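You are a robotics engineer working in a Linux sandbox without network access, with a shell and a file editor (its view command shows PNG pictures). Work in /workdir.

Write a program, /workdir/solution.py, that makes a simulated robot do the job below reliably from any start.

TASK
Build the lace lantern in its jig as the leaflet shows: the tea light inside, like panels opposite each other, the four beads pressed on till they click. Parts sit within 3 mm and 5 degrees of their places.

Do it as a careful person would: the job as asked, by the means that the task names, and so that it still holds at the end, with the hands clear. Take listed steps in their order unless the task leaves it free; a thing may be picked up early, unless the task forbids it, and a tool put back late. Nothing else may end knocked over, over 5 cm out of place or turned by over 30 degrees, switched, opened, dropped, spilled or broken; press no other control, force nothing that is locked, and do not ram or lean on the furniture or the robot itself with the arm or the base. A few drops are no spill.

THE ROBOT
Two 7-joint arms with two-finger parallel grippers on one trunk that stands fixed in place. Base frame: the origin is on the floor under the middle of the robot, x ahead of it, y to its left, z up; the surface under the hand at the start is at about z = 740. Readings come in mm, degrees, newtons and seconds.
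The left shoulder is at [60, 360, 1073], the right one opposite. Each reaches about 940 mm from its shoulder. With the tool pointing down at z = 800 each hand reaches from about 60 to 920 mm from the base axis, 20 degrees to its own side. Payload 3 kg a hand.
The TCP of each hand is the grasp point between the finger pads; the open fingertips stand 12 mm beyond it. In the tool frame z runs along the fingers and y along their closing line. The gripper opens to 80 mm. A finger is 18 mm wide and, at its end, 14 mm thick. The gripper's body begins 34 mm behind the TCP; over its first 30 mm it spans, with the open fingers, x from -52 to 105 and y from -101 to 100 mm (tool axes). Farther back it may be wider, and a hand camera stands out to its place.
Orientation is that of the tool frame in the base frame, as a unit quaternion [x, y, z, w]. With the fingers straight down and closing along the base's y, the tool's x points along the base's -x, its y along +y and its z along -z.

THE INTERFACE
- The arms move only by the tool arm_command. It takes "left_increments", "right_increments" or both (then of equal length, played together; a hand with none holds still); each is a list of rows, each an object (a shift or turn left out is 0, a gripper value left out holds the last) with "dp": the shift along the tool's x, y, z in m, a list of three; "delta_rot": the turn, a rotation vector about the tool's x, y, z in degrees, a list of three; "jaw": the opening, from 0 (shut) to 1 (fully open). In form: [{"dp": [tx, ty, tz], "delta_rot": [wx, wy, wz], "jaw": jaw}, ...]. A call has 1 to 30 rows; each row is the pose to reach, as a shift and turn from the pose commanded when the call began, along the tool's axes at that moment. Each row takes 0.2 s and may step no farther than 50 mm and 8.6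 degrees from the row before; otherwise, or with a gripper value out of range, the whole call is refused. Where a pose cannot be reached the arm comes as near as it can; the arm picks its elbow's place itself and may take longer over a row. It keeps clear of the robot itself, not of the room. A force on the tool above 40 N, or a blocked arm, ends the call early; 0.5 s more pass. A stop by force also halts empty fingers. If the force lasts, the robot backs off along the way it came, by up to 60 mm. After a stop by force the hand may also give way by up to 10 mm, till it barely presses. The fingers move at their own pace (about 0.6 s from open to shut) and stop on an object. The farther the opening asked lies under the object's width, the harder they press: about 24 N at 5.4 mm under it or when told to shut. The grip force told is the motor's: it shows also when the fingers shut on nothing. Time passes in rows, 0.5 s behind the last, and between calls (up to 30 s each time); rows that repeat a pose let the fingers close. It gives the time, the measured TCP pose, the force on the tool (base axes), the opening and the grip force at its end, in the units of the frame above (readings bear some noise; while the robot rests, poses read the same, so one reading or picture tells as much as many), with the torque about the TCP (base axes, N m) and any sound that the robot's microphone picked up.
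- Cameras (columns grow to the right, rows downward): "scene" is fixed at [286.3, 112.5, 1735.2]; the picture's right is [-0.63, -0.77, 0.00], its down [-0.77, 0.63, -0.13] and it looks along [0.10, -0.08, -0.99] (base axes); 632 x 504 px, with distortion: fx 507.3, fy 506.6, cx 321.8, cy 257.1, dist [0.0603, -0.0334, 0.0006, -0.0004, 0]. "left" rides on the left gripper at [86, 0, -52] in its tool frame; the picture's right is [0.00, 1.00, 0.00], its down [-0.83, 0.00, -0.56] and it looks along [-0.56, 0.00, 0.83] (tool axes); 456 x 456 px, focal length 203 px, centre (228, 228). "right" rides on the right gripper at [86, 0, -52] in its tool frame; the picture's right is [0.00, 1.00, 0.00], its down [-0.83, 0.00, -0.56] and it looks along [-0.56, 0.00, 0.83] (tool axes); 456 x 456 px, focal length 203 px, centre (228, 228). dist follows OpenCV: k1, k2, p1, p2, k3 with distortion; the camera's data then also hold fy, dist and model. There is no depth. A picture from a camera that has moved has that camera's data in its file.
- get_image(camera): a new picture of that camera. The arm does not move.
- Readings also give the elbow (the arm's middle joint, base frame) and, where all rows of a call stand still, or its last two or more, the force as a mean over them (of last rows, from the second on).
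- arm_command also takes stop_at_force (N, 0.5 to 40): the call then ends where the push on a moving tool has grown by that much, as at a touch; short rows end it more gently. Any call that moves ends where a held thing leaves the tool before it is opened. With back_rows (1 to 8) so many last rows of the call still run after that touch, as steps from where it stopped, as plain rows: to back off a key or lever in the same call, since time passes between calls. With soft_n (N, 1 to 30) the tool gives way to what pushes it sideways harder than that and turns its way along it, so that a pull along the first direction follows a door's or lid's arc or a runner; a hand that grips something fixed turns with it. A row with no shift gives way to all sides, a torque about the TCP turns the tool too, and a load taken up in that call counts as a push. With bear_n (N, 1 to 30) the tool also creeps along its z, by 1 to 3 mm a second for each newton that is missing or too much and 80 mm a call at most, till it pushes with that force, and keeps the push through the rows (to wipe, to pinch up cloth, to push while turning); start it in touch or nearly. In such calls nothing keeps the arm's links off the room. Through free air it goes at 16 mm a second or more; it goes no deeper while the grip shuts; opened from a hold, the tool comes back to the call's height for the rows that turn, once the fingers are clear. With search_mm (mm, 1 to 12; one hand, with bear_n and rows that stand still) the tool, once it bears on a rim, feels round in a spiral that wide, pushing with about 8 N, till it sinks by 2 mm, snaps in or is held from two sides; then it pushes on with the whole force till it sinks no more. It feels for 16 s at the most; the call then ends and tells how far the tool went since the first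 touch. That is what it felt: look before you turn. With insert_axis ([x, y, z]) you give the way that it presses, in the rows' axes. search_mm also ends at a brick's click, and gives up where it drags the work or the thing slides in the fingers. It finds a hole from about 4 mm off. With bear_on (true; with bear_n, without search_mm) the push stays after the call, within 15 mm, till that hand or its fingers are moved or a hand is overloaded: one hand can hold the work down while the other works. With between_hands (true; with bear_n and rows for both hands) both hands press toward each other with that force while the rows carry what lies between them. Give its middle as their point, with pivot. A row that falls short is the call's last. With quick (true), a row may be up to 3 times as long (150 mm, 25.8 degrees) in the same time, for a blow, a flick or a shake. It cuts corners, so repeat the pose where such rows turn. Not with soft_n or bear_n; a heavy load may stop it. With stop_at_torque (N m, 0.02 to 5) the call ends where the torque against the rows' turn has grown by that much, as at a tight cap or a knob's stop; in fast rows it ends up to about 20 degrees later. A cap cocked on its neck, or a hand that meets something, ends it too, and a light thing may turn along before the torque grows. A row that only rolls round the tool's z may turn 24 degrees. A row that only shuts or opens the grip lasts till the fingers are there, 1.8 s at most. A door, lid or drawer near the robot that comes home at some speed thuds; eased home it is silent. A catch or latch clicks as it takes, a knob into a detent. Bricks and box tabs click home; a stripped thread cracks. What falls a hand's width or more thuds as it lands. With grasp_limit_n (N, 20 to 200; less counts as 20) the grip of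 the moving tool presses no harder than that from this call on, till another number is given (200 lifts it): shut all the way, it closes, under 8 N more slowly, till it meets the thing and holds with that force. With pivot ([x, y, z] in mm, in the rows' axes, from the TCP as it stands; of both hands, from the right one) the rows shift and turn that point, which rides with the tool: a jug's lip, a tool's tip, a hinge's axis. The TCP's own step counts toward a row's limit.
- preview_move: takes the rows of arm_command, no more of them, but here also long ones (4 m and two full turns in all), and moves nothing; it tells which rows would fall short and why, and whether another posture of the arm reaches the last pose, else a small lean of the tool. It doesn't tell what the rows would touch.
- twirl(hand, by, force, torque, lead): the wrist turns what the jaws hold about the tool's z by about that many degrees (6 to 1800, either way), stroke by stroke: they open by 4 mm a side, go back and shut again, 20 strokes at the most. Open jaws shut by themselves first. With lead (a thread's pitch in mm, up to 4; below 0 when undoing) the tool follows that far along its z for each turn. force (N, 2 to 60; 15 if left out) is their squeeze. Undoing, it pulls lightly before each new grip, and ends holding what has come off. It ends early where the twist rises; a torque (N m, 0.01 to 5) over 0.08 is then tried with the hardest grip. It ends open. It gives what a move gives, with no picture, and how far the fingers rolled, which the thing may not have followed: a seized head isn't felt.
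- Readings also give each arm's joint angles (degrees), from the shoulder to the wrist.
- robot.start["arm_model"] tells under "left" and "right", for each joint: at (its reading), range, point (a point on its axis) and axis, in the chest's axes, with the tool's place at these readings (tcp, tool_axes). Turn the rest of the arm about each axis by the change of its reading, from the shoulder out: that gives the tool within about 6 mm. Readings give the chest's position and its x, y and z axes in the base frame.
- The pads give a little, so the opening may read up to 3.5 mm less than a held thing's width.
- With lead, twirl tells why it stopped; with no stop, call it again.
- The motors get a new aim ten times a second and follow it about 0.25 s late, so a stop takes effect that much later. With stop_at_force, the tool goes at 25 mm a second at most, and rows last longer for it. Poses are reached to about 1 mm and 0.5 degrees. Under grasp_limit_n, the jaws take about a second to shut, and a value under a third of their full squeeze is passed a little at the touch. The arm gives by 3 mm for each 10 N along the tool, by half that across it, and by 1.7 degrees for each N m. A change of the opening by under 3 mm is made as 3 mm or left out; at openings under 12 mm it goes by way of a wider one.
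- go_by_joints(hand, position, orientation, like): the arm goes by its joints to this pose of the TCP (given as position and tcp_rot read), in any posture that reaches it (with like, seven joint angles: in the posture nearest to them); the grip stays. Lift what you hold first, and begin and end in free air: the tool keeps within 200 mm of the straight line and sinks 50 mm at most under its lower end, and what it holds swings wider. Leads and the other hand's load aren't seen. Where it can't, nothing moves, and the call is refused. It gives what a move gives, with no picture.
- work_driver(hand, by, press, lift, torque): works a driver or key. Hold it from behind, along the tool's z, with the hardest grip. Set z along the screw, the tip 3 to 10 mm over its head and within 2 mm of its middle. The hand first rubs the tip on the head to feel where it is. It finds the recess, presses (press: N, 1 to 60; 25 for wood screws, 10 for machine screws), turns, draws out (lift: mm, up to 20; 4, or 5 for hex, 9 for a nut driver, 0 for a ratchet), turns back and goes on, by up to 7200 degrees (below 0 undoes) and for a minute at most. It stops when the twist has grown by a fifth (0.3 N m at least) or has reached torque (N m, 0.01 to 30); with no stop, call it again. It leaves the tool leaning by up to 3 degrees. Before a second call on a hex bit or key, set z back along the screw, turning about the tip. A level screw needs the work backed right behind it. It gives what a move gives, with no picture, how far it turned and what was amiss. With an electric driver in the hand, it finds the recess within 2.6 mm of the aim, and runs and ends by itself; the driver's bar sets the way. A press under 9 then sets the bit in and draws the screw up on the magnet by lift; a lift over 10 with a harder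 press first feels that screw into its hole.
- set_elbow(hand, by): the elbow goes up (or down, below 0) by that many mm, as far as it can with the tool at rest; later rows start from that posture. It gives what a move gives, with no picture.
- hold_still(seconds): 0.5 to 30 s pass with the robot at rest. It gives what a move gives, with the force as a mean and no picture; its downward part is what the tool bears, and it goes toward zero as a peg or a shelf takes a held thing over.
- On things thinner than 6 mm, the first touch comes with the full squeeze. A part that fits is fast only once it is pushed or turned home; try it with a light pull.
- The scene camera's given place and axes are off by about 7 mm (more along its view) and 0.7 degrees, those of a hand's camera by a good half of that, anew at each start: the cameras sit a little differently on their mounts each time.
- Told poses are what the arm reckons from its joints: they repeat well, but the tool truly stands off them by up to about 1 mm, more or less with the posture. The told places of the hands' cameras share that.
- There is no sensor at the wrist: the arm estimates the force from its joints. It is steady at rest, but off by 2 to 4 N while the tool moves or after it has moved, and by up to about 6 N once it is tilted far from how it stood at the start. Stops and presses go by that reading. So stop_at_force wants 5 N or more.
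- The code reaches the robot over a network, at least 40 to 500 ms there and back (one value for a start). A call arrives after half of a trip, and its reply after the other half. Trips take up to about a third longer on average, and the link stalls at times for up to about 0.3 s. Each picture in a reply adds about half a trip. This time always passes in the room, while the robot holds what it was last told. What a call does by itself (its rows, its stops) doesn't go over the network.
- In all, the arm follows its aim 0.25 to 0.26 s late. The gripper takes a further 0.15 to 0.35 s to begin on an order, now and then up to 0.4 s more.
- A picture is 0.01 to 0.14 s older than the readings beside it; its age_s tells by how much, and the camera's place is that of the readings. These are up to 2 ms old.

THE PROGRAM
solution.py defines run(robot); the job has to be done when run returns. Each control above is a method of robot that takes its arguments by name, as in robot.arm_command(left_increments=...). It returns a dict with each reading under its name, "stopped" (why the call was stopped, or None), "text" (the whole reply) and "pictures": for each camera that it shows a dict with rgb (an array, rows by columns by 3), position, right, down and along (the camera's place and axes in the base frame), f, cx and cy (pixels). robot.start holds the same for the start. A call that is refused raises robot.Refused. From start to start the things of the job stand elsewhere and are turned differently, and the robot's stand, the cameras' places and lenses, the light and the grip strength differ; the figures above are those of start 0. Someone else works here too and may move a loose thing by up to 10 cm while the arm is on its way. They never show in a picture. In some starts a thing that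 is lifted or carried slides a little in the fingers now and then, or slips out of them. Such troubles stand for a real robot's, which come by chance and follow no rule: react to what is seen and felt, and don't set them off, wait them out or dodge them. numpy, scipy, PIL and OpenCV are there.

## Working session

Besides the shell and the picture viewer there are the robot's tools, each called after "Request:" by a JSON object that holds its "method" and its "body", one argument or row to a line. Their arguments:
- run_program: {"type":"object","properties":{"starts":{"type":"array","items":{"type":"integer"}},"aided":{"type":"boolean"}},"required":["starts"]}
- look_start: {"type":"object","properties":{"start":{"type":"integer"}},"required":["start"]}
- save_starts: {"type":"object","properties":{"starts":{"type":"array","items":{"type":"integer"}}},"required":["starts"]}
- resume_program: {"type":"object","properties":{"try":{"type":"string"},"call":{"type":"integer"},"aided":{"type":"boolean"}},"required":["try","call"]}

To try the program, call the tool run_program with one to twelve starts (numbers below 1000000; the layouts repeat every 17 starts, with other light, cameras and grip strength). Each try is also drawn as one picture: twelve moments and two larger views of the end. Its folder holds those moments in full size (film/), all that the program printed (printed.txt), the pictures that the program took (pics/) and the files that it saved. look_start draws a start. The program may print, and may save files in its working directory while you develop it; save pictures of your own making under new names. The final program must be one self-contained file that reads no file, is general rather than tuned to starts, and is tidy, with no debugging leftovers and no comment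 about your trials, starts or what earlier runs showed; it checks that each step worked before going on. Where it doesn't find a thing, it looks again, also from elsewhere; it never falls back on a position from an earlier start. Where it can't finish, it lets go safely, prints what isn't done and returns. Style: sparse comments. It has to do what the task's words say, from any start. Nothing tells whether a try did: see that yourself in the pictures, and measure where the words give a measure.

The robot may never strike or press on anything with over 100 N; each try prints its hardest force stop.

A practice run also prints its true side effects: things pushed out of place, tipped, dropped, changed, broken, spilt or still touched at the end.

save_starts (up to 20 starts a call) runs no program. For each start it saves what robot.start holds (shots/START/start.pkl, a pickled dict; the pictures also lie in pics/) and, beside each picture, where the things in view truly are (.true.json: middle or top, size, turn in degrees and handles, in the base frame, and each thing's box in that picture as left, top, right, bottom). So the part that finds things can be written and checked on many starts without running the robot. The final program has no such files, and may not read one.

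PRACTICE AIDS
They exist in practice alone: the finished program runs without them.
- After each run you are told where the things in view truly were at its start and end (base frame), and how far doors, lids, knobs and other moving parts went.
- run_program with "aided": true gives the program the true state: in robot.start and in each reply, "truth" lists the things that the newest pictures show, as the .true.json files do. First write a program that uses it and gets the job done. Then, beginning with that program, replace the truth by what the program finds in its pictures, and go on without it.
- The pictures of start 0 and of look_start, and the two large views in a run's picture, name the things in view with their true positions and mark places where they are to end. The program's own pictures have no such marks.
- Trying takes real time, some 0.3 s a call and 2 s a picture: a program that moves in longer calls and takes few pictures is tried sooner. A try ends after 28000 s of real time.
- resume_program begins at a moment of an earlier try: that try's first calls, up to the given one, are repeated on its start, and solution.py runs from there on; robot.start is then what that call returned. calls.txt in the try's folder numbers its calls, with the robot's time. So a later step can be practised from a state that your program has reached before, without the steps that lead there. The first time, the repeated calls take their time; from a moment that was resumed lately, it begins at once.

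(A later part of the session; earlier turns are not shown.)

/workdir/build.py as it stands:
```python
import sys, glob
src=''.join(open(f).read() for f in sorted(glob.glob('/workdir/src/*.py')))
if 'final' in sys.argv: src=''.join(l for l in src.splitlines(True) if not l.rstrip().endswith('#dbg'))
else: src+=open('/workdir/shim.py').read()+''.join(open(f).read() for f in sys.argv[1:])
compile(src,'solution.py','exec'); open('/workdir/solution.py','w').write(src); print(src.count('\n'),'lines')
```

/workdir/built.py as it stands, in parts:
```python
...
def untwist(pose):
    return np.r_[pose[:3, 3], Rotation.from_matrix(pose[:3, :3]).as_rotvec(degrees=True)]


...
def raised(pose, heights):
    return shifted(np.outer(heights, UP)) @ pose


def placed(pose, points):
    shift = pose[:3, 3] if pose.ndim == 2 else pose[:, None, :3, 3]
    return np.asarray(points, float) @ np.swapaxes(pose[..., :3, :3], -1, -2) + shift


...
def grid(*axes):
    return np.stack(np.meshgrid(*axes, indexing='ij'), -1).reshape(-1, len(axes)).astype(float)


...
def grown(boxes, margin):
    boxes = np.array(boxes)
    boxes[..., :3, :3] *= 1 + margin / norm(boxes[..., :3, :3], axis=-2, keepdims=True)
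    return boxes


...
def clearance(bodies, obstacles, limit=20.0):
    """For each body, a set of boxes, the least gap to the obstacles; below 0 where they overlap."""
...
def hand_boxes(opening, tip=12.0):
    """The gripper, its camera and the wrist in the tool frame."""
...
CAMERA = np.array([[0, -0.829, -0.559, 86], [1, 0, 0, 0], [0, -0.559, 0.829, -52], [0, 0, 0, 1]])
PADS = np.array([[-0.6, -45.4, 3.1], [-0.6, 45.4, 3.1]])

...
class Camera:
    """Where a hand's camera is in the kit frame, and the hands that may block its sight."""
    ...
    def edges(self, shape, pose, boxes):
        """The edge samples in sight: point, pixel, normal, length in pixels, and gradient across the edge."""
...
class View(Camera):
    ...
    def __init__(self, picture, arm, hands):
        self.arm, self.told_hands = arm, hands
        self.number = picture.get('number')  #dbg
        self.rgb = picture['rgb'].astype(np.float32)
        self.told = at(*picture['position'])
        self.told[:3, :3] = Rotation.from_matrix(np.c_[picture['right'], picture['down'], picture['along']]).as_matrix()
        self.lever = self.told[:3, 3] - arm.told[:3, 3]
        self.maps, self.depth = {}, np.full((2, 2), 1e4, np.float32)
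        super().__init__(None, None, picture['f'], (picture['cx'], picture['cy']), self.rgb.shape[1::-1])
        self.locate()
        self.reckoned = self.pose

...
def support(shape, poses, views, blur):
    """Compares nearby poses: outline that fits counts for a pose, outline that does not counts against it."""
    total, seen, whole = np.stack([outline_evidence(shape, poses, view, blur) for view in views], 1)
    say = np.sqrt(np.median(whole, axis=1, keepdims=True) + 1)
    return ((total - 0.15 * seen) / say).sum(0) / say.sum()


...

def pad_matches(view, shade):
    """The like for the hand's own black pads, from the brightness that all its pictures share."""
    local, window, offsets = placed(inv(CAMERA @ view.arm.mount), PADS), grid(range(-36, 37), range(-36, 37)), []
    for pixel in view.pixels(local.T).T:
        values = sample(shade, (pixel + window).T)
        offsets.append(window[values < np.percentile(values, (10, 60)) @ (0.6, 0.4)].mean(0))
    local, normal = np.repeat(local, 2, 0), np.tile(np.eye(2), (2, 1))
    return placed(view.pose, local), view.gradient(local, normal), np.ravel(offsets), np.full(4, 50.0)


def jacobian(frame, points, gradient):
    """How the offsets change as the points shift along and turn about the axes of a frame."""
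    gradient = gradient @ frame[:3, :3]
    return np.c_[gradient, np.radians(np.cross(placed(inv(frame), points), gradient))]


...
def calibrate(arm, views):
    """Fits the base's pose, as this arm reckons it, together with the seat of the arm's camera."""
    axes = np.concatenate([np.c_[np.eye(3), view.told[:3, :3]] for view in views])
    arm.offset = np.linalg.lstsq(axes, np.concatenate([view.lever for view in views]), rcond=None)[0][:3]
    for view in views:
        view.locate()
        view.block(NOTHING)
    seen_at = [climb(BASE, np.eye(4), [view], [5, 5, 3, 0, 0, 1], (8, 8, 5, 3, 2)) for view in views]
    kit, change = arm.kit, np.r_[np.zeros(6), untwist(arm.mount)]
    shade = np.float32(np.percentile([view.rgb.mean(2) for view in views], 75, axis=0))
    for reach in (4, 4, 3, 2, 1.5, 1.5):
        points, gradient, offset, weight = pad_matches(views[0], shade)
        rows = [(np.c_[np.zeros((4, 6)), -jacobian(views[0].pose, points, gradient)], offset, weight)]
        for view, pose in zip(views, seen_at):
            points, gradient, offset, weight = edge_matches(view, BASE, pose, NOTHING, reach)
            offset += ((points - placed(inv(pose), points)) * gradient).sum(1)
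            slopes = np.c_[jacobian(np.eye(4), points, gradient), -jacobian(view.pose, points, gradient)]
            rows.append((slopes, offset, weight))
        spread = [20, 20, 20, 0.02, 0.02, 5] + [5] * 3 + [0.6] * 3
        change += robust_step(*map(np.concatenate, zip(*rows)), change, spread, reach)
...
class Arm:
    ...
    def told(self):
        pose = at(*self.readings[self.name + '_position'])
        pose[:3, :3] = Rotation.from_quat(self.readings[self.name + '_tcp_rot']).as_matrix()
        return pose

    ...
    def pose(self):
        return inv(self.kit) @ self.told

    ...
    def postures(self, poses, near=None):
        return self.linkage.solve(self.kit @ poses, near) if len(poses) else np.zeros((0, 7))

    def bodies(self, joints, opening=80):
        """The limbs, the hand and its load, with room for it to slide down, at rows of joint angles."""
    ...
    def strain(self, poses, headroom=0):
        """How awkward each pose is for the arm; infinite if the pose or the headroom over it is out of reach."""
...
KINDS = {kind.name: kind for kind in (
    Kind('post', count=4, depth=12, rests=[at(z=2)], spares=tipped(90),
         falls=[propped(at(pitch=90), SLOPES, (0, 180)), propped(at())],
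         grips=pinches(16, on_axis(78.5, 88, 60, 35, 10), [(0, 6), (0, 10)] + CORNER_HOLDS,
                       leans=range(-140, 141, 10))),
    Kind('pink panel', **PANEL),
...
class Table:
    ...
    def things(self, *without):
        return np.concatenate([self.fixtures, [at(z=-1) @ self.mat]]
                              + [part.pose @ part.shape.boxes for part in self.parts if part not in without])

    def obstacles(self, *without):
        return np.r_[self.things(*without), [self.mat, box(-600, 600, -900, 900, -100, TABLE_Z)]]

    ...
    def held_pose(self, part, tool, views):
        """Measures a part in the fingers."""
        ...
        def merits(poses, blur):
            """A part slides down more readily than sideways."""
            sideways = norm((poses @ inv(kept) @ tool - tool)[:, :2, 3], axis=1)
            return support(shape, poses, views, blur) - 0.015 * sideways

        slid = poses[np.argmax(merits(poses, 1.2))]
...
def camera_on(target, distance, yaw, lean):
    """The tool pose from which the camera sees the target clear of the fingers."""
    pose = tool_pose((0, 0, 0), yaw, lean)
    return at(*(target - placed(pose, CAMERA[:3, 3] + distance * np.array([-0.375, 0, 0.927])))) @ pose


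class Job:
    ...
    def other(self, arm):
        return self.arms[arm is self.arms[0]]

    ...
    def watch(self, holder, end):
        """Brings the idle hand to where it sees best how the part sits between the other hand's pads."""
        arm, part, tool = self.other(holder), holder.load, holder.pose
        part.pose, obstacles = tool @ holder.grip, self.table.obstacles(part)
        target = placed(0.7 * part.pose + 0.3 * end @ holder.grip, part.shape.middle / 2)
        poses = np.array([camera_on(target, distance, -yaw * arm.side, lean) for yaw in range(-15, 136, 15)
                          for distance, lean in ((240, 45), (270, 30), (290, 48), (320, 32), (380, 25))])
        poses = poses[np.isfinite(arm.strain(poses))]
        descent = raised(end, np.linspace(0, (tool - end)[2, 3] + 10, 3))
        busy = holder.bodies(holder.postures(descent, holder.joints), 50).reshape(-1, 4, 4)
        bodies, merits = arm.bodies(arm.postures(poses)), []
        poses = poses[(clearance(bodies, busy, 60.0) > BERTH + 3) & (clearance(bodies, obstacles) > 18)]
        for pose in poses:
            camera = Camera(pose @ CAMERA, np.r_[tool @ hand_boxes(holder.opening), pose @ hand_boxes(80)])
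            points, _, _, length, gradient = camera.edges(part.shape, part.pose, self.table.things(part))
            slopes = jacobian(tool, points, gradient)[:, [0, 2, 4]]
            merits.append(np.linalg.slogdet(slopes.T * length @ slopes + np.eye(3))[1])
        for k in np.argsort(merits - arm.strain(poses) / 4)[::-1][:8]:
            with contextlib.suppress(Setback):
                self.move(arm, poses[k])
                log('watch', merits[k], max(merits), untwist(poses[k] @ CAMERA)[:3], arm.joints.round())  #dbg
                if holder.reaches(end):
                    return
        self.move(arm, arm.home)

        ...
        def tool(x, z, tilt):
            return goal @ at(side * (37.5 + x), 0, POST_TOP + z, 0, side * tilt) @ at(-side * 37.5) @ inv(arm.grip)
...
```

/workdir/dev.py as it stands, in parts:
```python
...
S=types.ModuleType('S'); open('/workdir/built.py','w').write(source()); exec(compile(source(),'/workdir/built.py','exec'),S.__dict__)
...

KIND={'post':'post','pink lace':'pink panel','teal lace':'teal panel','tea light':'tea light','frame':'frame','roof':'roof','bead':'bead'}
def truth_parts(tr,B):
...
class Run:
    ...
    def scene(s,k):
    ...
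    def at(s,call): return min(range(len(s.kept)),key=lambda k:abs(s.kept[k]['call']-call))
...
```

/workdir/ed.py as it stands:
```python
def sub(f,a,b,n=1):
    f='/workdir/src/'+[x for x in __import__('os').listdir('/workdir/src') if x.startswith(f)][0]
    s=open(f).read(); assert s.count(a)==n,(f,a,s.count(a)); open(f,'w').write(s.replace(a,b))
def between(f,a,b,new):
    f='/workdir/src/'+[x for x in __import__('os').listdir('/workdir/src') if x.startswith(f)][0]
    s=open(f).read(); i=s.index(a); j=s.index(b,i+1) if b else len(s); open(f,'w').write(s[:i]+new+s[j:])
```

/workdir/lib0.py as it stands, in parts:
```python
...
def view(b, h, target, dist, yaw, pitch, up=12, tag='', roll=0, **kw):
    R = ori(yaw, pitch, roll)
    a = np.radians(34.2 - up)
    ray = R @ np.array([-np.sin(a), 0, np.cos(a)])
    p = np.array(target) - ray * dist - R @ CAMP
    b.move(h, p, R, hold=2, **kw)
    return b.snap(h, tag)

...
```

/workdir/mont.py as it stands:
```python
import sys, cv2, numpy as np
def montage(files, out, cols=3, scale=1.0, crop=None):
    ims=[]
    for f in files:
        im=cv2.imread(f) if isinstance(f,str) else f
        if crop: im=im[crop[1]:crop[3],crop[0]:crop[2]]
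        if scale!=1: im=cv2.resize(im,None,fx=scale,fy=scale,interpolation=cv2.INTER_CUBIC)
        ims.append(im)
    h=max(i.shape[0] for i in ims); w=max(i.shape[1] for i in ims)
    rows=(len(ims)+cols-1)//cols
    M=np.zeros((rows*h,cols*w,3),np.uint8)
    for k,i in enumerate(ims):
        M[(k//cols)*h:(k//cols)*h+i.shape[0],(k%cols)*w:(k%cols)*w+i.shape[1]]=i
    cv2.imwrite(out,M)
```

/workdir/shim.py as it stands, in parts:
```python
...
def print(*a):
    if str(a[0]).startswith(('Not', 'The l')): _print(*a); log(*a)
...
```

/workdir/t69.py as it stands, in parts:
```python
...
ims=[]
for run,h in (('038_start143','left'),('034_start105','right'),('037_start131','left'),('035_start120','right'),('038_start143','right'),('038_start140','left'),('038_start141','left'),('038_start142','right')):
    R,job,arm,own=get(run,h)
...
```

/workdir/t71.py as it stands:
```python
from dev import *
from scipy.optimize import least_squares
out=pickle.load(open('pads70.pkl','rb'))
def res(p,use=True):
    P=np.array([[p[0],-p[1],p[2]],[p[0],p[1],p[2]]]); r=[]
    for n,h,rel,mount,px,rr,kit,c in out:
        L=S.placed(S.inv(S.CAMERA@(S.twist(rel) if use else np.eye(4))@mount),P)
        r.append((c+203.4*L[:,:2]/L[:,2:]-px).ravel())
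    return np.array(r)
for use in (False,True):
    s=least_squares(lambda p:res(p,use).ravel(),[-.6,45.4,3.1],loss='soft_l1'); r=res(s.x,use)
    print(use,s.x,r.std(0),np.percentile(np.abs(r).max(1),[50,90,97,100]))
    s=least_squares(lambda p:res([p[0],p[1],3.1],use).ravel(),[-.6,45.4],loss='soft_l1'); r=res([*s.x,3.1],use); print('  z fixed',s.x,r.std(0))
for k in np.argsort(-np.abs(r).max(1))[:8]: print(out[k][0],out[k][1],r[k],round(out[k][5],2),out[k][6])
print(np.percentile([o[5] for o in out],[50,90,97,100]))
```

```bash
cd /workdir && cp -r src src_v9 && python3 t71.py && python3 - <<'E'
from ed import *
sub('b_',"""        self.arm, self.told_hands = arm, hands
""","""        self.arm, self.tool, self.told_hands = arm, arm.told, hands
""")
sub('b_',"""        self.lever = self.told[:3, 3] - arm.told[:3, 3]
""","")
sub('b_',"""def pad_matches(view, shade):
    \"\"\"The like for the hand's own black pads, from the brightness that all its pictures share.\"\"\"
    local, window, offsets = placed(inv(CAMERA @ view.arm.mount), PADS), grid(range(-36, 37), range(-36, 37)), []
""","""def pad_matches(view, in_tool, shade):
    \"\"\"The like for the hand's own black pads, from the brightness that all its pictures share.\"\"\"
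    local, window, offsets = placed(inv(in_tool), PADS), grid(range(-36, 37), range(-36, 37)), []
""")
sub('b_',"""    arm.offset = np.linalg.lstsq(axes, np.concatenate([view.lever for view in views]), rcond=None)[0][:3]
""","""    levers = np.concatenate([(view.told - view.tool)[:3, 3] for view in views])
    arm.offset = np.linalg.lstsq(axes, levers, rcond=None)[0][:3]
    in_tool = np.mean([inv(view.tool) @ at(*-arm.offset) @ view.told for view in views], 0)
""")
sub('b_',"pad_matches(views[0], shade)","pad_matches(views[0], in_tool @ arm.mount, shade)")
sub('b_',"PADS = np.array([[-0.6, -45.4, 3.1], [-0.6, 45.4, 3.1]])","PADS = np.array([[-0.55, -45.4, 3.1], [-0.55, 45.4, 3.1]])")
E
cat > t73.py <<'E'
from dev import *
def get(run,name):
    R=Run(run); k=[k for k,e in enumerate(R.kept) if e['tag']=='survey'][0]
    e,job,views,_=R.scene(k); arm=job.arms[name=='right']
    own=[v for v in views if v.arm is arm]
    for v in own:
        r=[c[2] for c in R.calls[:v.number] if name+'_position' in c[2] and c[0]!='get_image'][-1]
        v.tool=S.at(*r[name+'_position']); v.tool[:3,:3]=S.Rotation.from_quat(r[name+'_tcp_rot']).as_matrix()
    return R,job,arm,own
if __name__=='__main__':
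  for run,h in (('038_start143','left'),('034_start105','right'),('037_start131','left'),('035_start120','right'),('038_start143','right'),('034_start106','left'),('034_start106','right'),('038_start140','left')):
    R,job,arm,own=get(run,h)
    r=np.sqrt(np.mean([np.linalg.norm(v.own_error[:3,3])**2 for v in own])); print(run,h,'old',round(r,2),S.untwist(arm.kit),S.untwist(arm.mount),arm.offset)
    arm.mount=np.eye(4); arm.kit=arm.kit@S.at(3,-3,2)
    S.calibrate(arm,own)
    r=np.sqrt(np.mean([np.linalg.norm(v.own_error[:3,3])**2 for v in own])); print(run,h,'new',round(r,2),S.untwist(arm.kit),S.untwist(arm.mount),arm.offset)
E
python3 t73.py
```

```text
False [-0.86 45.48  3.39] [1.15 1.24 1.18 1.2 ] [1.05 2.92 4.82 5.27]
  z fixed [-0.4  45.23] [1.14 1.25 1.19 1.21]
True [ 0.34 44.94  2.54] [1.16 1.16 1.18 1.1 ] [1.18 2.62 4.02 5.43]
  z fixed [-0.55 45.42] [1.17 1.15 1.18 1.09]
038_start143 left [ 5.38 -0.16 -0.77 -1.66] 0.68 [452.39 -13.94 769.18   0.     0.    -0.07]
034_start105 right [0.76 2.83 5.   2.17] 0.6 [553.98  34.71 763.63   0.01  -0.     0.02]
033_start105 right [1.33 1.41 4.32 0.66] 0.61 [553.9   34.59 763.98   0.    -0.    -0.01]
032_start67 left [-4.05  1.31 -1.2   2.21] 0.24 [504.76  34.57 765.07  -0.01   0.    -0.  ]
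033_start101 left [-3.93 -2.91 -2.52 -1.48] 0.63 [505.1   34.16 765.49  -0.01  -0.    -0.19]
033_start107 right [1.47 1.79 3.65 0.53] 0.34 [455.08 -65.17 765.41   0.    -0.    -0.06]
032_start61 left [-3.44 -0.83 -1.31 -0.08] 0.52 [454.82 -14.61 763.39  -0.    -0.     0.14]
037_start128 right [-0.43  3.19  1.46  2.8 ] 0.17 [453.54 -15.31 765.36   0.    -0.    -0.02]
[0.2  0.33 0.58 0.68]
038_start143 left old 0.86 [452.46 -13.72 767.56   0.     0.     0.41] [-0.52 -1.41  1.14 -0.44  0.69  0.03] [ 0.72  2.04 -0.72]
038_start143 left new 0.84 [452.49 -13.6  767.82   0.     0.     0.24] [-0.34 -1.43  1.56 -0.46  0.63  0.12] [ 0.72  2.04 -0.72]
034_start105 right old 0.73 [553.97  34.89 763.82   0.    -0.    -0.08] [-2.34  1.59  0.79  0.28  0.64 -0.09] [-0.08 -0.29  0.74]
034_start105 right new 0.72 [553.97  34.85 763.85   0.01  -0.01  -0.08] [-2.56  1.72  0.96  0.31  0.67 -0.07] [-0.08 -0.29  0.74]
037_start131 left old 0.48 [503.81  84.7  764.77  -0.    -0.    -0.05] [ 2.55  3.98  2.62 -0.72 -0.26  0.17] [ 1.7  -0.47 -0.58]
037_start131 left new 0.15 [503.95  85.01 765.67  -0.    -0.    -0.03] [ 2.77  7.11  2.51 -0.2  -0.27  0.19] [ 1.7  -0.47 -0.58]
035_start120 right old 0.44 [503.38 -15.29 765.46   0.    -0.     0.25] [ 0.66  3.75 -1.22 -0.87 -0.07 -0.42] [ 0.33 -0.01  0.21]
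035_start120 right new 0.25 [503.58 -15.46 765.98   0.    -0.     0.07] [ 0.84  7.15 -1.07 -0.26 -0.14 -0.3 ] [ 0.33 -0.01  0.21]
038_start143 right old 0.2 [453.15 -15.15 764.86   0.     0.     0.1 ] [ 0.25 -1.22  5.36 -0.15  0.13  0.24] [-0.68 -0.16  0.96]
038_start143 right new 0.19 [453.15 -15.13 764.77   0.     0.     0.08] [ 0.41 -1.47  5.3  -0.2   0.11  0.25] [-0.68 -0.16  0.96]Traceback (most recent call last):
  File "/workdir/t73.py", line 12, in <module>
    R,job,arm,own=get(run,h)
                  ~~~^^^^^^^
  File "/workdir/t73.py", line 3, in get
    R=Run(run); k=[k for k,e in enumerate(R.kept) if e['tag']=='survey'][0]
  File "/workdir/dev.py", line 62, in __init__
    s.dir=glob.glob(f'/workdir/runs/{run}')[0]; d=pickle.load(open(s.dir+'/log.pkl','rb')); s.kept,s.calls=d['kept'],d['calls']
          ~~~~~~~~~~~~~~~~~~~~~~~~~~~~~~~~~^^^
IndexError: list index out of range
```

```bash
cd /workdir && python3 t72.py
```

```text
038_start147 [553.59 -15.1  765.37] [ 42.51  -0.39 115.03]
 -15  14.0R    13.1 B   12.1R    11.2 B    9.1 B   11.5 B    8.9 B 
   0  13.4 B   11.2 B   11.5R     9.4 B    6.2 B    0.0 B    0.0 B 
  15  14.0 B   13.1 B   12.2R    11.2 B    8.9 B   11.5 B    8.4 B 
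  30  13.7 B   12.9 B   11.7 B   11.1 B    9.0 B   12.3 B    9.2 B 
  45  12.8 B   12.3 B   10.9R    10.3 B    8.3 B   12.0 B    7.5 B 
  60  11.4 B   10.8 B    9.4 B    8.9 B    6.9 B   10.4 B    6.8 B 
  75   8.6 B    8.0 B    6.7      6.1 B    4.3      7.5 B    4.6 B 
  90   2.4 B    3.0 B    1.5      2.0      1.1      3.1 B    2.0 B 
 105   8.6 B    8.0 B    6.7      6.2 B    4.4      7.6 B    4.7 B 
 120  11.4 B   10.8 B    9.4 B    8.9 B    6.9 B   10.4 B    6.9 B 
 135  12.9 B   12.3 B   11.0 B   10.4 B    8.3 B   12.0 B    7.6 B 
038_start138 [603.9   35.72 765.07] [-41.78   0.35 115.06]
 -15  14.0R    13.1 B   12.2R    11.2 B    8.9 B   11.5 B    8.4 B 
   0  13.4 B   11.1 B   11.6R     9.3 B    6.2 B    0.0 B    0.0 B 
  15  14.0 B   13.1 B   12.1R    11.2 B    8.9 B   11.5 B    8.4 B 
  30  13.7 B   13.0 B   11.8R    11.1 B    9.1 B   12.3 B    9.2 B 
  45  12.9 B   12.3 B   11.0 B   10.4 B    8.3 B   12.0 B    7.6 B 
  60  11.4 B   10.8 B    9.4 B    8.9 B    6.9 B   10.4 B    6.9 B 
  75   8.6 B    8.1 B    6.7      6.2 B    4.4      7.6 B    4.7 B 
  90   2.5 B    3.0 B    1.5      2.0      1.1      3.1 B    2.0 B 
 105   8.5 B    8.0 B    6.7      6.1 B    4.3      7.5 B    4.6 B 
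 120  11.4 B   10.8 B    9.4 B    8.8 B    6.9 B   10.3 B    6.8 B 
 135  12.8 B   12.2 B   10.9 B   10.3 B    8.3 B   12.0 B    7.5 B 
038_start143 [452.46 -13.72 767.56] [-42.36  -0.37 115.  ]
 -15  14.0R    13.1 B   12.2R    11.2 B    8.9 B   11.0 B    8.4 B 
   0  13.4R    11.1 B   11.5R     9.3 B    6.2 B    0.0 B    0.0 B 
  15  14.0 B   13.1 B   12.1 B   11.2SB    8.9SB   11.5 B    8.9 B 
  30  13.7 B   12.9 B   11.8R    11.1SB    9.0SB   12.4 B    9.2 B 
  45  12.9R    12.3 B   10.9R    10.4R     8.3R    12.0 B    7.7 B 
  60  11.4 B   10.8 B    9.4R     8.9R     6.9SB   10.4 B    6.9 B 
  75   8.6 B    8.1 B    6.7R     6.2 B    4.4      7.6 B    4.7 B 
  90   2.4 B    3.0 B    1.5      2.0      1.1      3.1 B    2.0 B 
 105   8.6 B    8.0 B    6.7      6.2 B    4.3      7.5 B    4.6 B 
 120  11.4 B   10.8 B    9.4      8.8 B    6.9 B   10.4 B    6.8 B 
 135  12.8 B   12.2 B   10.9 B   10.3 B    8.3 B   12.0 B    7.7 B 
```

```bash
cd /workdir && cat > t74.py <<'E'
from dev import *
cases=[('038_start147',239),('038_start138',298),('038_start143',249),('038_start143',330),('038_start140',250),('038_start141',300),('038_start142',250)]
for run,call in cases:
    R=Run(run); ks=[k for k,e in enumerate(R.kept) if e['tag']=='measure' and e['name']=='pink panel']
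    k=min(ks,key=lambda k:abs(R.kept[k]['call']-call))
    e,job,views,part=R.scene(k); arm,holder=job.arms
    for a,idle in (job.arms,job.arms[::-1]): a.bounds=np.r_[S.WALLS,S.grown(idle.bodies(idle.postures(idle.home[None]))[0],15)]
    holder.load,holder.grip=part,e['grip']; tool=holder.pose; part.pose=tool@holder.grip
    end=S.at(z=-part.pose[2,3])@tool; obstacles=job.table.obstacles(part)
    target=S.placed(0.7*part.pose+0.3*end@holder.grip,part.shape.middle/2)
    opts=[(yaw,d,l) for yaw in np.arange(-15,166,7.5) for d in (240,270,300,330,360,400) for l in (25,32,40,48,56,64)]
    poses=np.array([S.camera_on(target,d,-yaw*arm.side,l) for yaw,d,l in opts])
    st=arm.strain(poses)
    descent=S.raised(end,np.linspace(0,(tool-end)[2,3]+10,3)); busy=holder.bodies(holder.postures(descent,holder.joints),50).reshape(-1,4,4)
    J=arm.postures(poses); bodies=arm.bodies(np.nan_to_num(J)); c1=S.clearance(bodies,busy,60.); c2=S.clearance(bodies,obstacles)
    print(run,e['call'],arm.kit[:3,3],target)
    out=[]
    for o,p,s,a,b,j in zip(opts,poses,st,c1,c2,J):
        if not(np.isfinite(s) and a>53 and b>18): continue
        cam=S.Camera(p@S.CAMERA,np.r_[tool@S.hand_boxes(holder.opening),p@S.hand_boxes(80)])
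        P,_,_,L,g=cam.edges(part.shape,part.pose,job.table.things(part)); sl=S.jacobian(tool,P,g)[:,[0,2,4]]
        m=np.linalg.slogdet(sl.T*L@sl+np.eye(3))[1]
        out.append((m-s/4,m,s,o))
    print('   ',*[f'{o[0]:.0f}/{o[1]}/{o[2]}:{m:.1f}({s:.1f})' for _,m,s,o in sorted(out)[::-1][:8]])
E
python3 t74.py
```

```text
038_start147 239 [553.59 -15.1  765.37] [ 42.51  -0.39 115.03]
    128/240/64:11.6(1.1) 128/270/56:10.8(1.0) 120/240/64:10.7(1.1) 135/300/48:10.6(1.0) 38/330/40:10.7(3.1) 135/330/40:10.2(1.0) 128/300/48:10.0(1.0) 38/300/48:11.1(5.8)
038_start138 298 [603.9   35.72 765.07] [-41.78   0.35 115.06]
    142/300/48:11.0(1.0) 128/270/56:10.8(1.0) 142/330/40:10.7(1.0) 120/240/64:10.7(1.0) 135/300/48:10.5(0.9) 45/300/48:10.6(3.0) 22/330/48:11.3(5.7) 135/330/40:10.1(0.9)
038_start143 249 [452.46 -13.72 767.56] [-42.36  -0.37 115.  ]
    158/300/48:11.7(1.3) 128/240/64:11.6(1.3) 150/300/48:11.4(1.2) 150/330/40:11.1(1.2) 142/300/48:11.0(1.2) 128/270/56:10.8(1.2) 142/330/40:10.7(1.2) 120/240/64:10.7(1.3)
038_start143 322 [452.46 -13.72 767.56] [-42.08  -0.1   97.85]
    150/300/48:11.3(1.3) 128/270/64:10.4(1.2) 142/330/48:10.3(1.1) 135/330/48:9.9(1.1) 150/360/40:9.7(1.2) 128/300/56:9.6(1.1) 142/360/40:9.5(1.1) 120/270/64:9.4(1.2)
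038_start140 243 [504.07  35.02 765.49] [42.22 -0.22 97.69]
    128/300/48:9.9(0.9) 135/330/40:9.8(0.9) 142/360/32:9.3(1.0) 60/270/56:9.5(2.0) 112/240/64:9.2(1.0) 52/300/48:9.5(2.4) 120/300/48:9.1(0.9) 128/330/40:9.1(0.9)
038_start141 256 [454.47 -65.02 766.03] [-41.39  -0.24  97.3 ]
    165/300/48:11.8(1.4) 158/300/48:11.6(1.4) 150/300/48:11.4(1.3) 158/330/40:11.3(1.4) 128/240/64:11.2(1.4) 150/330/40:11.0(1.3) 142/300/48:10.8(1.3) 165/360/40:10.7(1.4)
038_start142 303 [554.38  35.01 766.11] [ 42.62  -0.77 114.98]
    128/270/56:10.8(0.9) 120/240/64:10.7(1.0) 135/300/48:10.6(0.9) 60/240/64:10.7(1.9) 30/330/40:11.1(4.5) 45/300/48:10.6(2.6) 135/330/40:10.2(0.9) 38/330/40:10.7(3.8)
```

```bash
cd /workdir && cat > t75.py <<'E'
from dev import *
OLD=[(y,d,l) for y in range(-15,136,15) for d,l in ((240, 45), (270, 30), (290, 48), (320, 32), (380, 25))]
NEW=[(y,d,l) for y in range(-15,136,15) for d,l in ((240, 45), (270, 30), (280, 56), (305, 48), (335, 38), (380, 25))]
for run in sys.argv[1:]:
  R=Run(run); last=None; print(run)
  for k,e in enumerate(R.kept):
    if e['tag']=='hover': last=None
    if e['tag']!='measure' or last: continue
    last=1
    e,job,views,part=R.scene(k); holder=views[0].arm; arm=job.other(holder)
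    for a,idle in (job.arms,job.arms[::-1]): a.bounds=np.r_[S.WALLS,S.grown(idle.bodies(idle.postures(idle.home[None]))[0],15)]
    holder.load,holder.grip=part,e['grip']; tool=holder.pose; part.pose=tool@holder.grip
    end=S.at(z=-S.KINDS[part.name].depth-32)@tool; obstacles=job.table.obstacles(part)
    target=S.placed(0.7*part.pose+0.3*end@holder.grip,part.shape.middle/2)
    line=f"{e['call']:4d} {part.name:10s} {holder.name:5s}"
    for opts in (OLD,NEW):
        poses=np.array([S.camera_on(target,d,-yaw*arm.side,l) for yaw,d,l in opts])
        st=arm.strain(poses)
        descent=S.raised(end,np.linspace(0,(tool-end)[2,3]+10,3)); busy=holder.bodies(holder.postures(descent,holder.joints),50).reshape(-1,4,4)
        J=arm.postures(poses); bodies=arm.bodies(np.nan_to_num(J)); c1=S.clearance(bodies,busy,60.); c2=S.clearance(bodies,obstacles)
        out=[]
        for o,p,s,a,b,j in zip(opts,poses,st,c1,c2,J):
            if not(np.isfinite(s) and a>53 and b>18): continue
            cam=S.Camera(p@S.CAMERA,np.r_[tool@S.hand_boxes(holder.opening),p@S.hand_boxes(80)])
            P,_,_,L,g=cam.edges(part.shape,part.pose,job.table.things(part)); sl=S.jacobian(tool,P,g)[:,[0,2,4]]
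            m=np.linalg.slogdet(sl.T*L@sl+np.eye(3))[1]
            out.append((m-s/4,m,s,o))
        line+='  |  '+' '.join(f'{o[0]:.0f}/{o[1]}/{o[2]}:{m:.1f}({s:.1f})' for _,m,s,o in sorted(out)[::-1][:1])
    print(line)
E
python3 t75.py 038_start141 038_start138 038_start143
```

```text
038_start141
  65 tea light  right  |  75/290/48:6.2(2.3)  |  75/305/48:5.8(2.3)
  96 post       left   |  120/290/48:10.5(0.9)  |  135/305/48:11.4(0.9)
 126 post       left   |  135/290/48:11.7(0.9)  |  135/280/56:11.7(0.9)
 157 post       left   |  120/290/48:10.6(1.0)  |  120/280/56:10.5(1.0)
 188 post       left   |  120/290/48:10.6(1.1)  |  120/305/48:10.2(1.1)
 218 pink panel right  |  105/290/48:6.6(1.2)  |  135/335/38:10.0(1.1)
 253 pink panel right  |  105/290/48:6.6(1.4)  |  135/280/56:11.1(1.3)
 285 teal panel right  |  105/290/48:12.2(1.2)  |  105/280/56:12.3(1.2)
 316 teal panel right  |  105/290/48:12.2(1.4)  |  105/280/56:12.3(1.5)
 401 frame      left   |  105/290/48:10.9(0.9)  |  120/280/56:10.7(0.9)
 430 bead       right  |  120/290/48:2.8(1.3)  |  120/280/56:2.8(1.3)
 464 bead       left   |  105/290/48:2.4(1.0)  |  135/280/56:3.3(0.9)
 496 bead       left   |  105/290/48:2.4(0.9)  |  135/280/56:3.6(1.0)
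 526 bead       right  |    |  
 554 roof       right  |  90/290/48:7.3(1.5)  |  105/280/56:8.8(1.3)
038_start138
  51 tea light  left   |  90/290/48:6.1(1.3)  |  90/280/56:6.5(1.3)
 145 post       left   |  120/290/48:10.6(0.9)  |  120/280/56:10.5(1.0)
 176 post       left   |  135/290/48:11.7(1.0)  |  135/280/56:11.7(1.0)
 210 post       left   |  120/290/48:10.6(1.1)  |  120/305/48:10.2(1.1)
 240 post       left   |  120/290/48:10.7(1.2)  |  120/305/48:10.3(1.2)
 268 pink panel right  |  75/290/48:6.7(1.1)  |  45/305/48:10.5(2.2)
 298 pink panel right  |  75/290/48:6.7(1.2)  |  135/305/48:10.4(0.9)
 331 teal panel right  |  75/290/48:12.2(1.0)  |  105/280/56:12.3(1.0)
 361 teal panel right  |  105/290/48:12.2(1.0)  |  105/280/56:12.3(1.0)
 392 frame      left   |  45/290/48:12.5(3.2)  |  30/305/48:12.4(4.7)
 427 bead       left   |  105/290/48:2.5(0.9)  |  120/280/56:3.5(0.9)
 460 bead       left   |  75/290/48:2.5(1.2)  |  135/280/56:3.5(1.0)
 509 bead       right  |  105/290/48:2.5(0.9)  |  45/280/56:3.7(1.9)
 545 bead       right  |  90/290/48:2.5(0.9)  |  135/280/56:3.5(0.9)
 598 roof       right  |  120/290/48:11.1(0.9)  |  120/280/56:11.5(0.9)
038_start143
  62 tea light  left   |    |  90/280/56:5.7(1.4)
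  90 post       left   |  120/290/48:10.6(0.9)  |  120/280/56:10.5(0.9)
 121 post       left   |  135/290/48:11.8(1.1)  |  135/280/56:11.8(1.1)
 154 post       left   |  120/290/48:10.6(1.2)  |  120/280/56:10.5(1.2)
 186 post       left   |  120/290/48:10.6(1.3)  |  120/280/56:10.5(1.3)
 217 pink panel right  |  120/290/48:9.4(1.1)  |  135/335/38:10.0(1.0)
 249 pink panel right  |  120/290/48:9.4(1.1)  |  135/305/48:10.4(1.1)
 303 pink panel right  |  105/290/48:6.7(1.2)  |  135/305/48:10.5(1.1)
```

```bash
cd /workdir && python3 - <<'E'
from ed import *
sub('f_',"for distance, lean in ((240, 45), (270, 30), (290, 48), (320, 32), (380, 25))])",
 "for distance, lean in ((240, 45), (270, 30), (290, 48), (305, 48), (335, 38), (380, 25))])")
sub('e_','''            """A part slides down more readily than sideways."""
            sideways = norm((poses @ inv(kept) @ tool - tool)[:, :2, 3], axis=1)
            return support(shape, poses, views, blur) - 0.015 * sideways
''','''            """A part slides down more readily than it slides or swings sideways."""
            marks = np.array([tool[:3, 3], kept[:3, 3]])
            sideways = norm((placed(poses @ inv(kept), marks) - marks)[..., :2], axis=2).max(1)
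            return support(shape, poses, views, blur) - np.minimum(0.015 * sideways, 0.1)
''')
E
cat > t76.py <<'E'
from dev import *
import re
out=[]
S.log=lambda *a: out.append(a)
for d in sorted(sum([glob.glob('runs/'+p) for p in sys.argv[1:]],[])):
    try: R=Run(d[5:])
    except Exception as ex: print(d,'skip'); continue
    for k,e in enumerate(R.kept):
        if e['tag']!='measure' or e['name'] in('bead','tea light'): continue
        e,job,views,part=R.scene(k); tool=e['tool']; start=tool@e['grip']; part.pose=start
        was=S.untwist(S.inv(tool)@e['pose']@S.inv(start)@tool)
        if np.abs(was[[0,2,4]]).max()<2.0: continue
        out.clear(); p=job.table.held_pose(part,tool,views); now=S.untwist(S.inv(tool)@p@S.inv(start)@tool)
        print(d[5:],e['call'],e['name'],'was',was[[0,2,4]],'now',now[[0,2,4]],'%.2f %.2f'%(out[-1][1],out[-1][3]),out[-1][4][[0,2,4]],flush=True)
E
time python3 t76.py '03[4578]_*' '03[0-3]_*'
```

```text
030_start12 221 pink panel was [-7.94 -0.9  -6.67] now [-0.09 -0.1  -0.02] 0.27 0.25 [-6.76  1.53 -7.41]
030_start12 225 pink panel was [ -5.47  -1.79 -12.39] now [ -5.12  -1.53 -12.65] 0.16 0.22 [ -5.12  -1.53 -12.65]
030_start12 234 pink panel was [ -2.24  -9.98 -16.18] now [ 2.38 -7.27  0.03] 0.05 0.15 [ 2.38 -7.27  0.03]
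030_start12 238 pink panel was [ -0.24  11.25 -10.53] now [-0.1   0.01  0.07] 0.19 0.20 [-4.41  6.55  0.18]
030_start12 358 pink panel was [-2.93 10.81 -8.76] now [-0.61  9.13 -0.41] 0.14 0.18 [-0.61  9.13 -0.41]
030_start12 361 pink panel was [-2.31 -0.75  2.24] now [-0.12 -0.01  0.1 ] 0.31 0.33 [ 0.22 -3.73  0.51]
030_start12 455 teal panel was [-0.23 -0.67  4.82] now [-0.23 -0.66  4.8 ] 0.36 0.44 [-0.23 -0.66  4.8 ]
030_start12 607 teal panel was [-2.8  -0.07 -0.59] now [-3.96 -0.19  0.19] 0.32 0.46 [-3.96 -0.19  0.19]
030_start12 843 teal panel was [-0.22  1.76 -2.98] now [-0.14  1.65 -2.85] 0.29 0.45 [-0.14  1.65 -2.85]
030_start14 258 pink panel was [ 3.14  0.24 -0.37] now [ 0.51  0.2  -0.09] 0.28 0.26 [ 1.3  -0.27  0.24]
030_start16 454 teal panel was [-11.27  -0.07  -0.01] now [-1.16  0.04  0.61] 0.20 0.28 [-1.16  0.04  0.61]
030_start3 223 pink panel was [ 0.36 13.01 -1.79] now [0.04 0.12 0.02] 0.30 0.33 [-0.36 13.11 -1.2 ]
030_start9 284 pink panel was [-2.14  1.73 -0.16] now [-2.13  1.71 -0.16] 0.38 0.43 [-2.13  1.71 -0.16]
031_start52 239 post was [ 0.91  2.19 -1.03] now [ 0.06 -0.11  0.28] 0.34 0.36 [ 0.79  2.2  -0.92]
031_start59 270 pink panel was [ 4.81  4.38 -4.7 ] now [ 0.02 -0.32 -0.13] 0.35 0.41 [ 0.02 -0.32 -0.13]
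031_start62 242 pink panel was [ 5.38  0.78 -3.22] now [0.13 0.07 0.13] 0.40 0.40 [ 1.58  0.43 -0.98]
031_start62 300 teal panel was [-2.01 -0.19 -0.33] now [-2.06 -0.34 -0.34] 0.21 0.21 [-2.38 -0.45 -0.16]
032_start67 277 teal panel was [ 0.57  9.37 -0.1 ] now [0.24 9.21 0.21] 0.20 0.44 [0.24 9.21 0.21]
033_start103 392 frame was [1.01 7.02 0.08] now [1.03 7.   0.1 ] 0.00 0.22 [1.03 7.   0.1 ]
033_start107 227 pink panel was [-0.69 -3.57  4.02] now [-0.2  -0.38 -0.04] 0.41 0.40 [ 0.16 -0.92 -0.33]
033_start107 240 pink panel was [ 0.36 -2.94  5.72] now [-0.23  0.07  0.02] 0.31 0.33 [ 0.29  1.2  -0.37]
033_start107 246 pink panel was [ 0.21  4.46 -7.67] now [-0.14  0.12 -0.05] 0.32 0.28 [-1.64 -6.81 -0.2 ]
034_start110 243 pink panel was [0.47 0.24 3.77] now [1.   1.33 0.24] 0.32 0.37 [1.   1.33 0.24]
034_start112 391 teal panel was [-1.65 10.4   0.49] now [-1.65 10.4   0.49] 0.31 0.50 [-1.65 10.4   0.49]
034_start114 125 post was [-0.05  4.05 -0.11] now [-0.    0.18  0.01] 0.36 0.40 [ 0.04  3.99 -0.25]
034_start114 500 roof was [0.09 4.27 0.29] now [-1.    3.78  0.02] 0.26 0.32 [-1.    3.78  0.02]
035_start116 215 pink panel was [ 1.56 13.35 -0.66] now [ 1.14 13.39 -0.32] 0.26 0.33 [ 1.14 13.39 -0.32]
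035_start119 235 post was [-4.17 -4.88 -0.64] now [-3.87 -4.4  -0.7 ] 0.35 0.43 [-3.87 -4.4  -0.7 ]
035_start123 591 roof was [2.95 0.18 0.43] now [ 0.64 -0.14 -0.1 ] 0.30 0.30 [ 0.8  -0.18 -0.51]
035_start123 596 roof was [-2.23 -0.79 -6.86] now [-2.43 -0.77 -6.26] 0.14 0.20 [-2.43 -0.77 -6.26]
037_start129 299 teal panel was [-2.11 -0.18 -0.53] now [-2.11 -0.2  -0.53] 0.49 0.49 [-2.46 -0.26 -0.35]
037_start131 93 post was [-2.31  0.2  -0.09] now [-0.55 -0.53 -0.34] 0.37 0.36 [-3.18  0.61  0.34]
037_start131 189 post was [-2.34  0.27 -0.54] now [-2.28  0.26 -0.56] 0.40 0.39 [-3.3   0.74 -0.15]
037_start134 345 post was [ 0.62 17.11  0.14] now [ 0.63 17.11  0.16] 0.31 0.44 [ 0.63 17.11  0.16]
037_start135 953 teal panel was [ 0.64 13.23 -0.44] now [ 0.64 13.24 -0.43] 0.32 0.49 [ 0.64 13.24 -0.43]
038_start138 298 pink panel was [ 0.58 11.52  1.46] now [ 0.26  0.2  -0.01] 0.30 0.32 [ 0.35 11.76  0.34]
038_start138 361 teal panel was [-0.92  8.49  0.43] now [-0.85  8.51  0.32] 0.30 0.45 [-0.85  8.51  0.32]
038_start139 431 frame was [-2.86  7.19  0.4 ] now [-2.87  7.2   0.4 ] 0.12 0.27 [-2.87  7.2   0.4 ]
038_start140 584 roof was [2.87 0.45 0.03] now [ 0.45 -0.35 -0.04] 0.29 0.29 [ 0.44 -0.54 -0.15]
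038_start142 396 teal panel was [0.31 9.45 0.  ] now [ 0.51  9.69 -0.25] 0.26 0.50 [ 0.51  9.69 -0.25]
038_start143 186 post was [-2.1   0.24 -0.56] now [-2.08  0.26 -0.58] 0.44 0.43 [-2.97  0.53 -0.18]
038_start143 220 pink panel was [ 1.52 -2.88  5.17] now [ 0.42 -0.26  0.13] 0.35 0.36 [ 1.48 -2.19 -0.2 ]
038_start143 249 pink panel was [ 0.57 -7.06  6.54] now [ 0.13 -0.19 -0.11] 0.37 0.37 [ 3.32 -2.97  1.46]
038_start143 252 pink panel was [  1.8    2.64 -14.28] now [ 0.06  0.17 -0.  ] 0.38 0.36 [-0.03 -0.92 -0.99]
038_start143 262 pink panel was [ -0.31  -0.74 -10.31] now [  3.5    0.82 -15.26] 0.30 0.34 [  3.5    0.82 -15.26]
038_start143 265 pink panel was [ 0.67 -3.12 -9.49] now [-0.08 -0.18 -0.1 ] 0.38 0.38 [-0.22 -0.28 -0.41]
038_start143 303 pink panel was [ 1.03 -5.03  5.56] now [ 0.24 -0.13  0.04] 0.35 0.37 [ 5.15 -3.69  0.51]
038_start143 319 pink panel was [ -0.68  -7.26 -10.44] now [-0.19 -0.07 -0.04] 0.20 0.19 [-1.8  -8.68 -0.96]
038_start145 196 post was [-1.08 14.71 -0.08] now [-1.11 14.71 -0.08] 0.33 0.41 [-1.11 14.71 -0.08]
038_start146 296 teal panel was [ 3.12 -0.21 -0.26] now [ 3.12 -0.2  -0.26] 0.45 0.51 [ 3.12 -0.2  -0.26]
038_start147 239 pink panel was [ 0.18 -1.32  5.98] now [ 0.41 -0.22  0.06] 0.37 0.36 [ 0.8  -1.    0.72]
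038_start147 366 frame was [-1.04  5.42 -0.53] now [-1.04  5.49 -0.53] 0.14 0.31 [-1.04  5.49 -0.53]
real	1m47.196s
user	1m24.705s
sys	0m2.718s
```

```bash
cd /workdir && python3 build.py && awk 'length>120 && !/#dbg$/ {print FILENAME": "FNR}' src/*.py
```

```text
2066 lines
```

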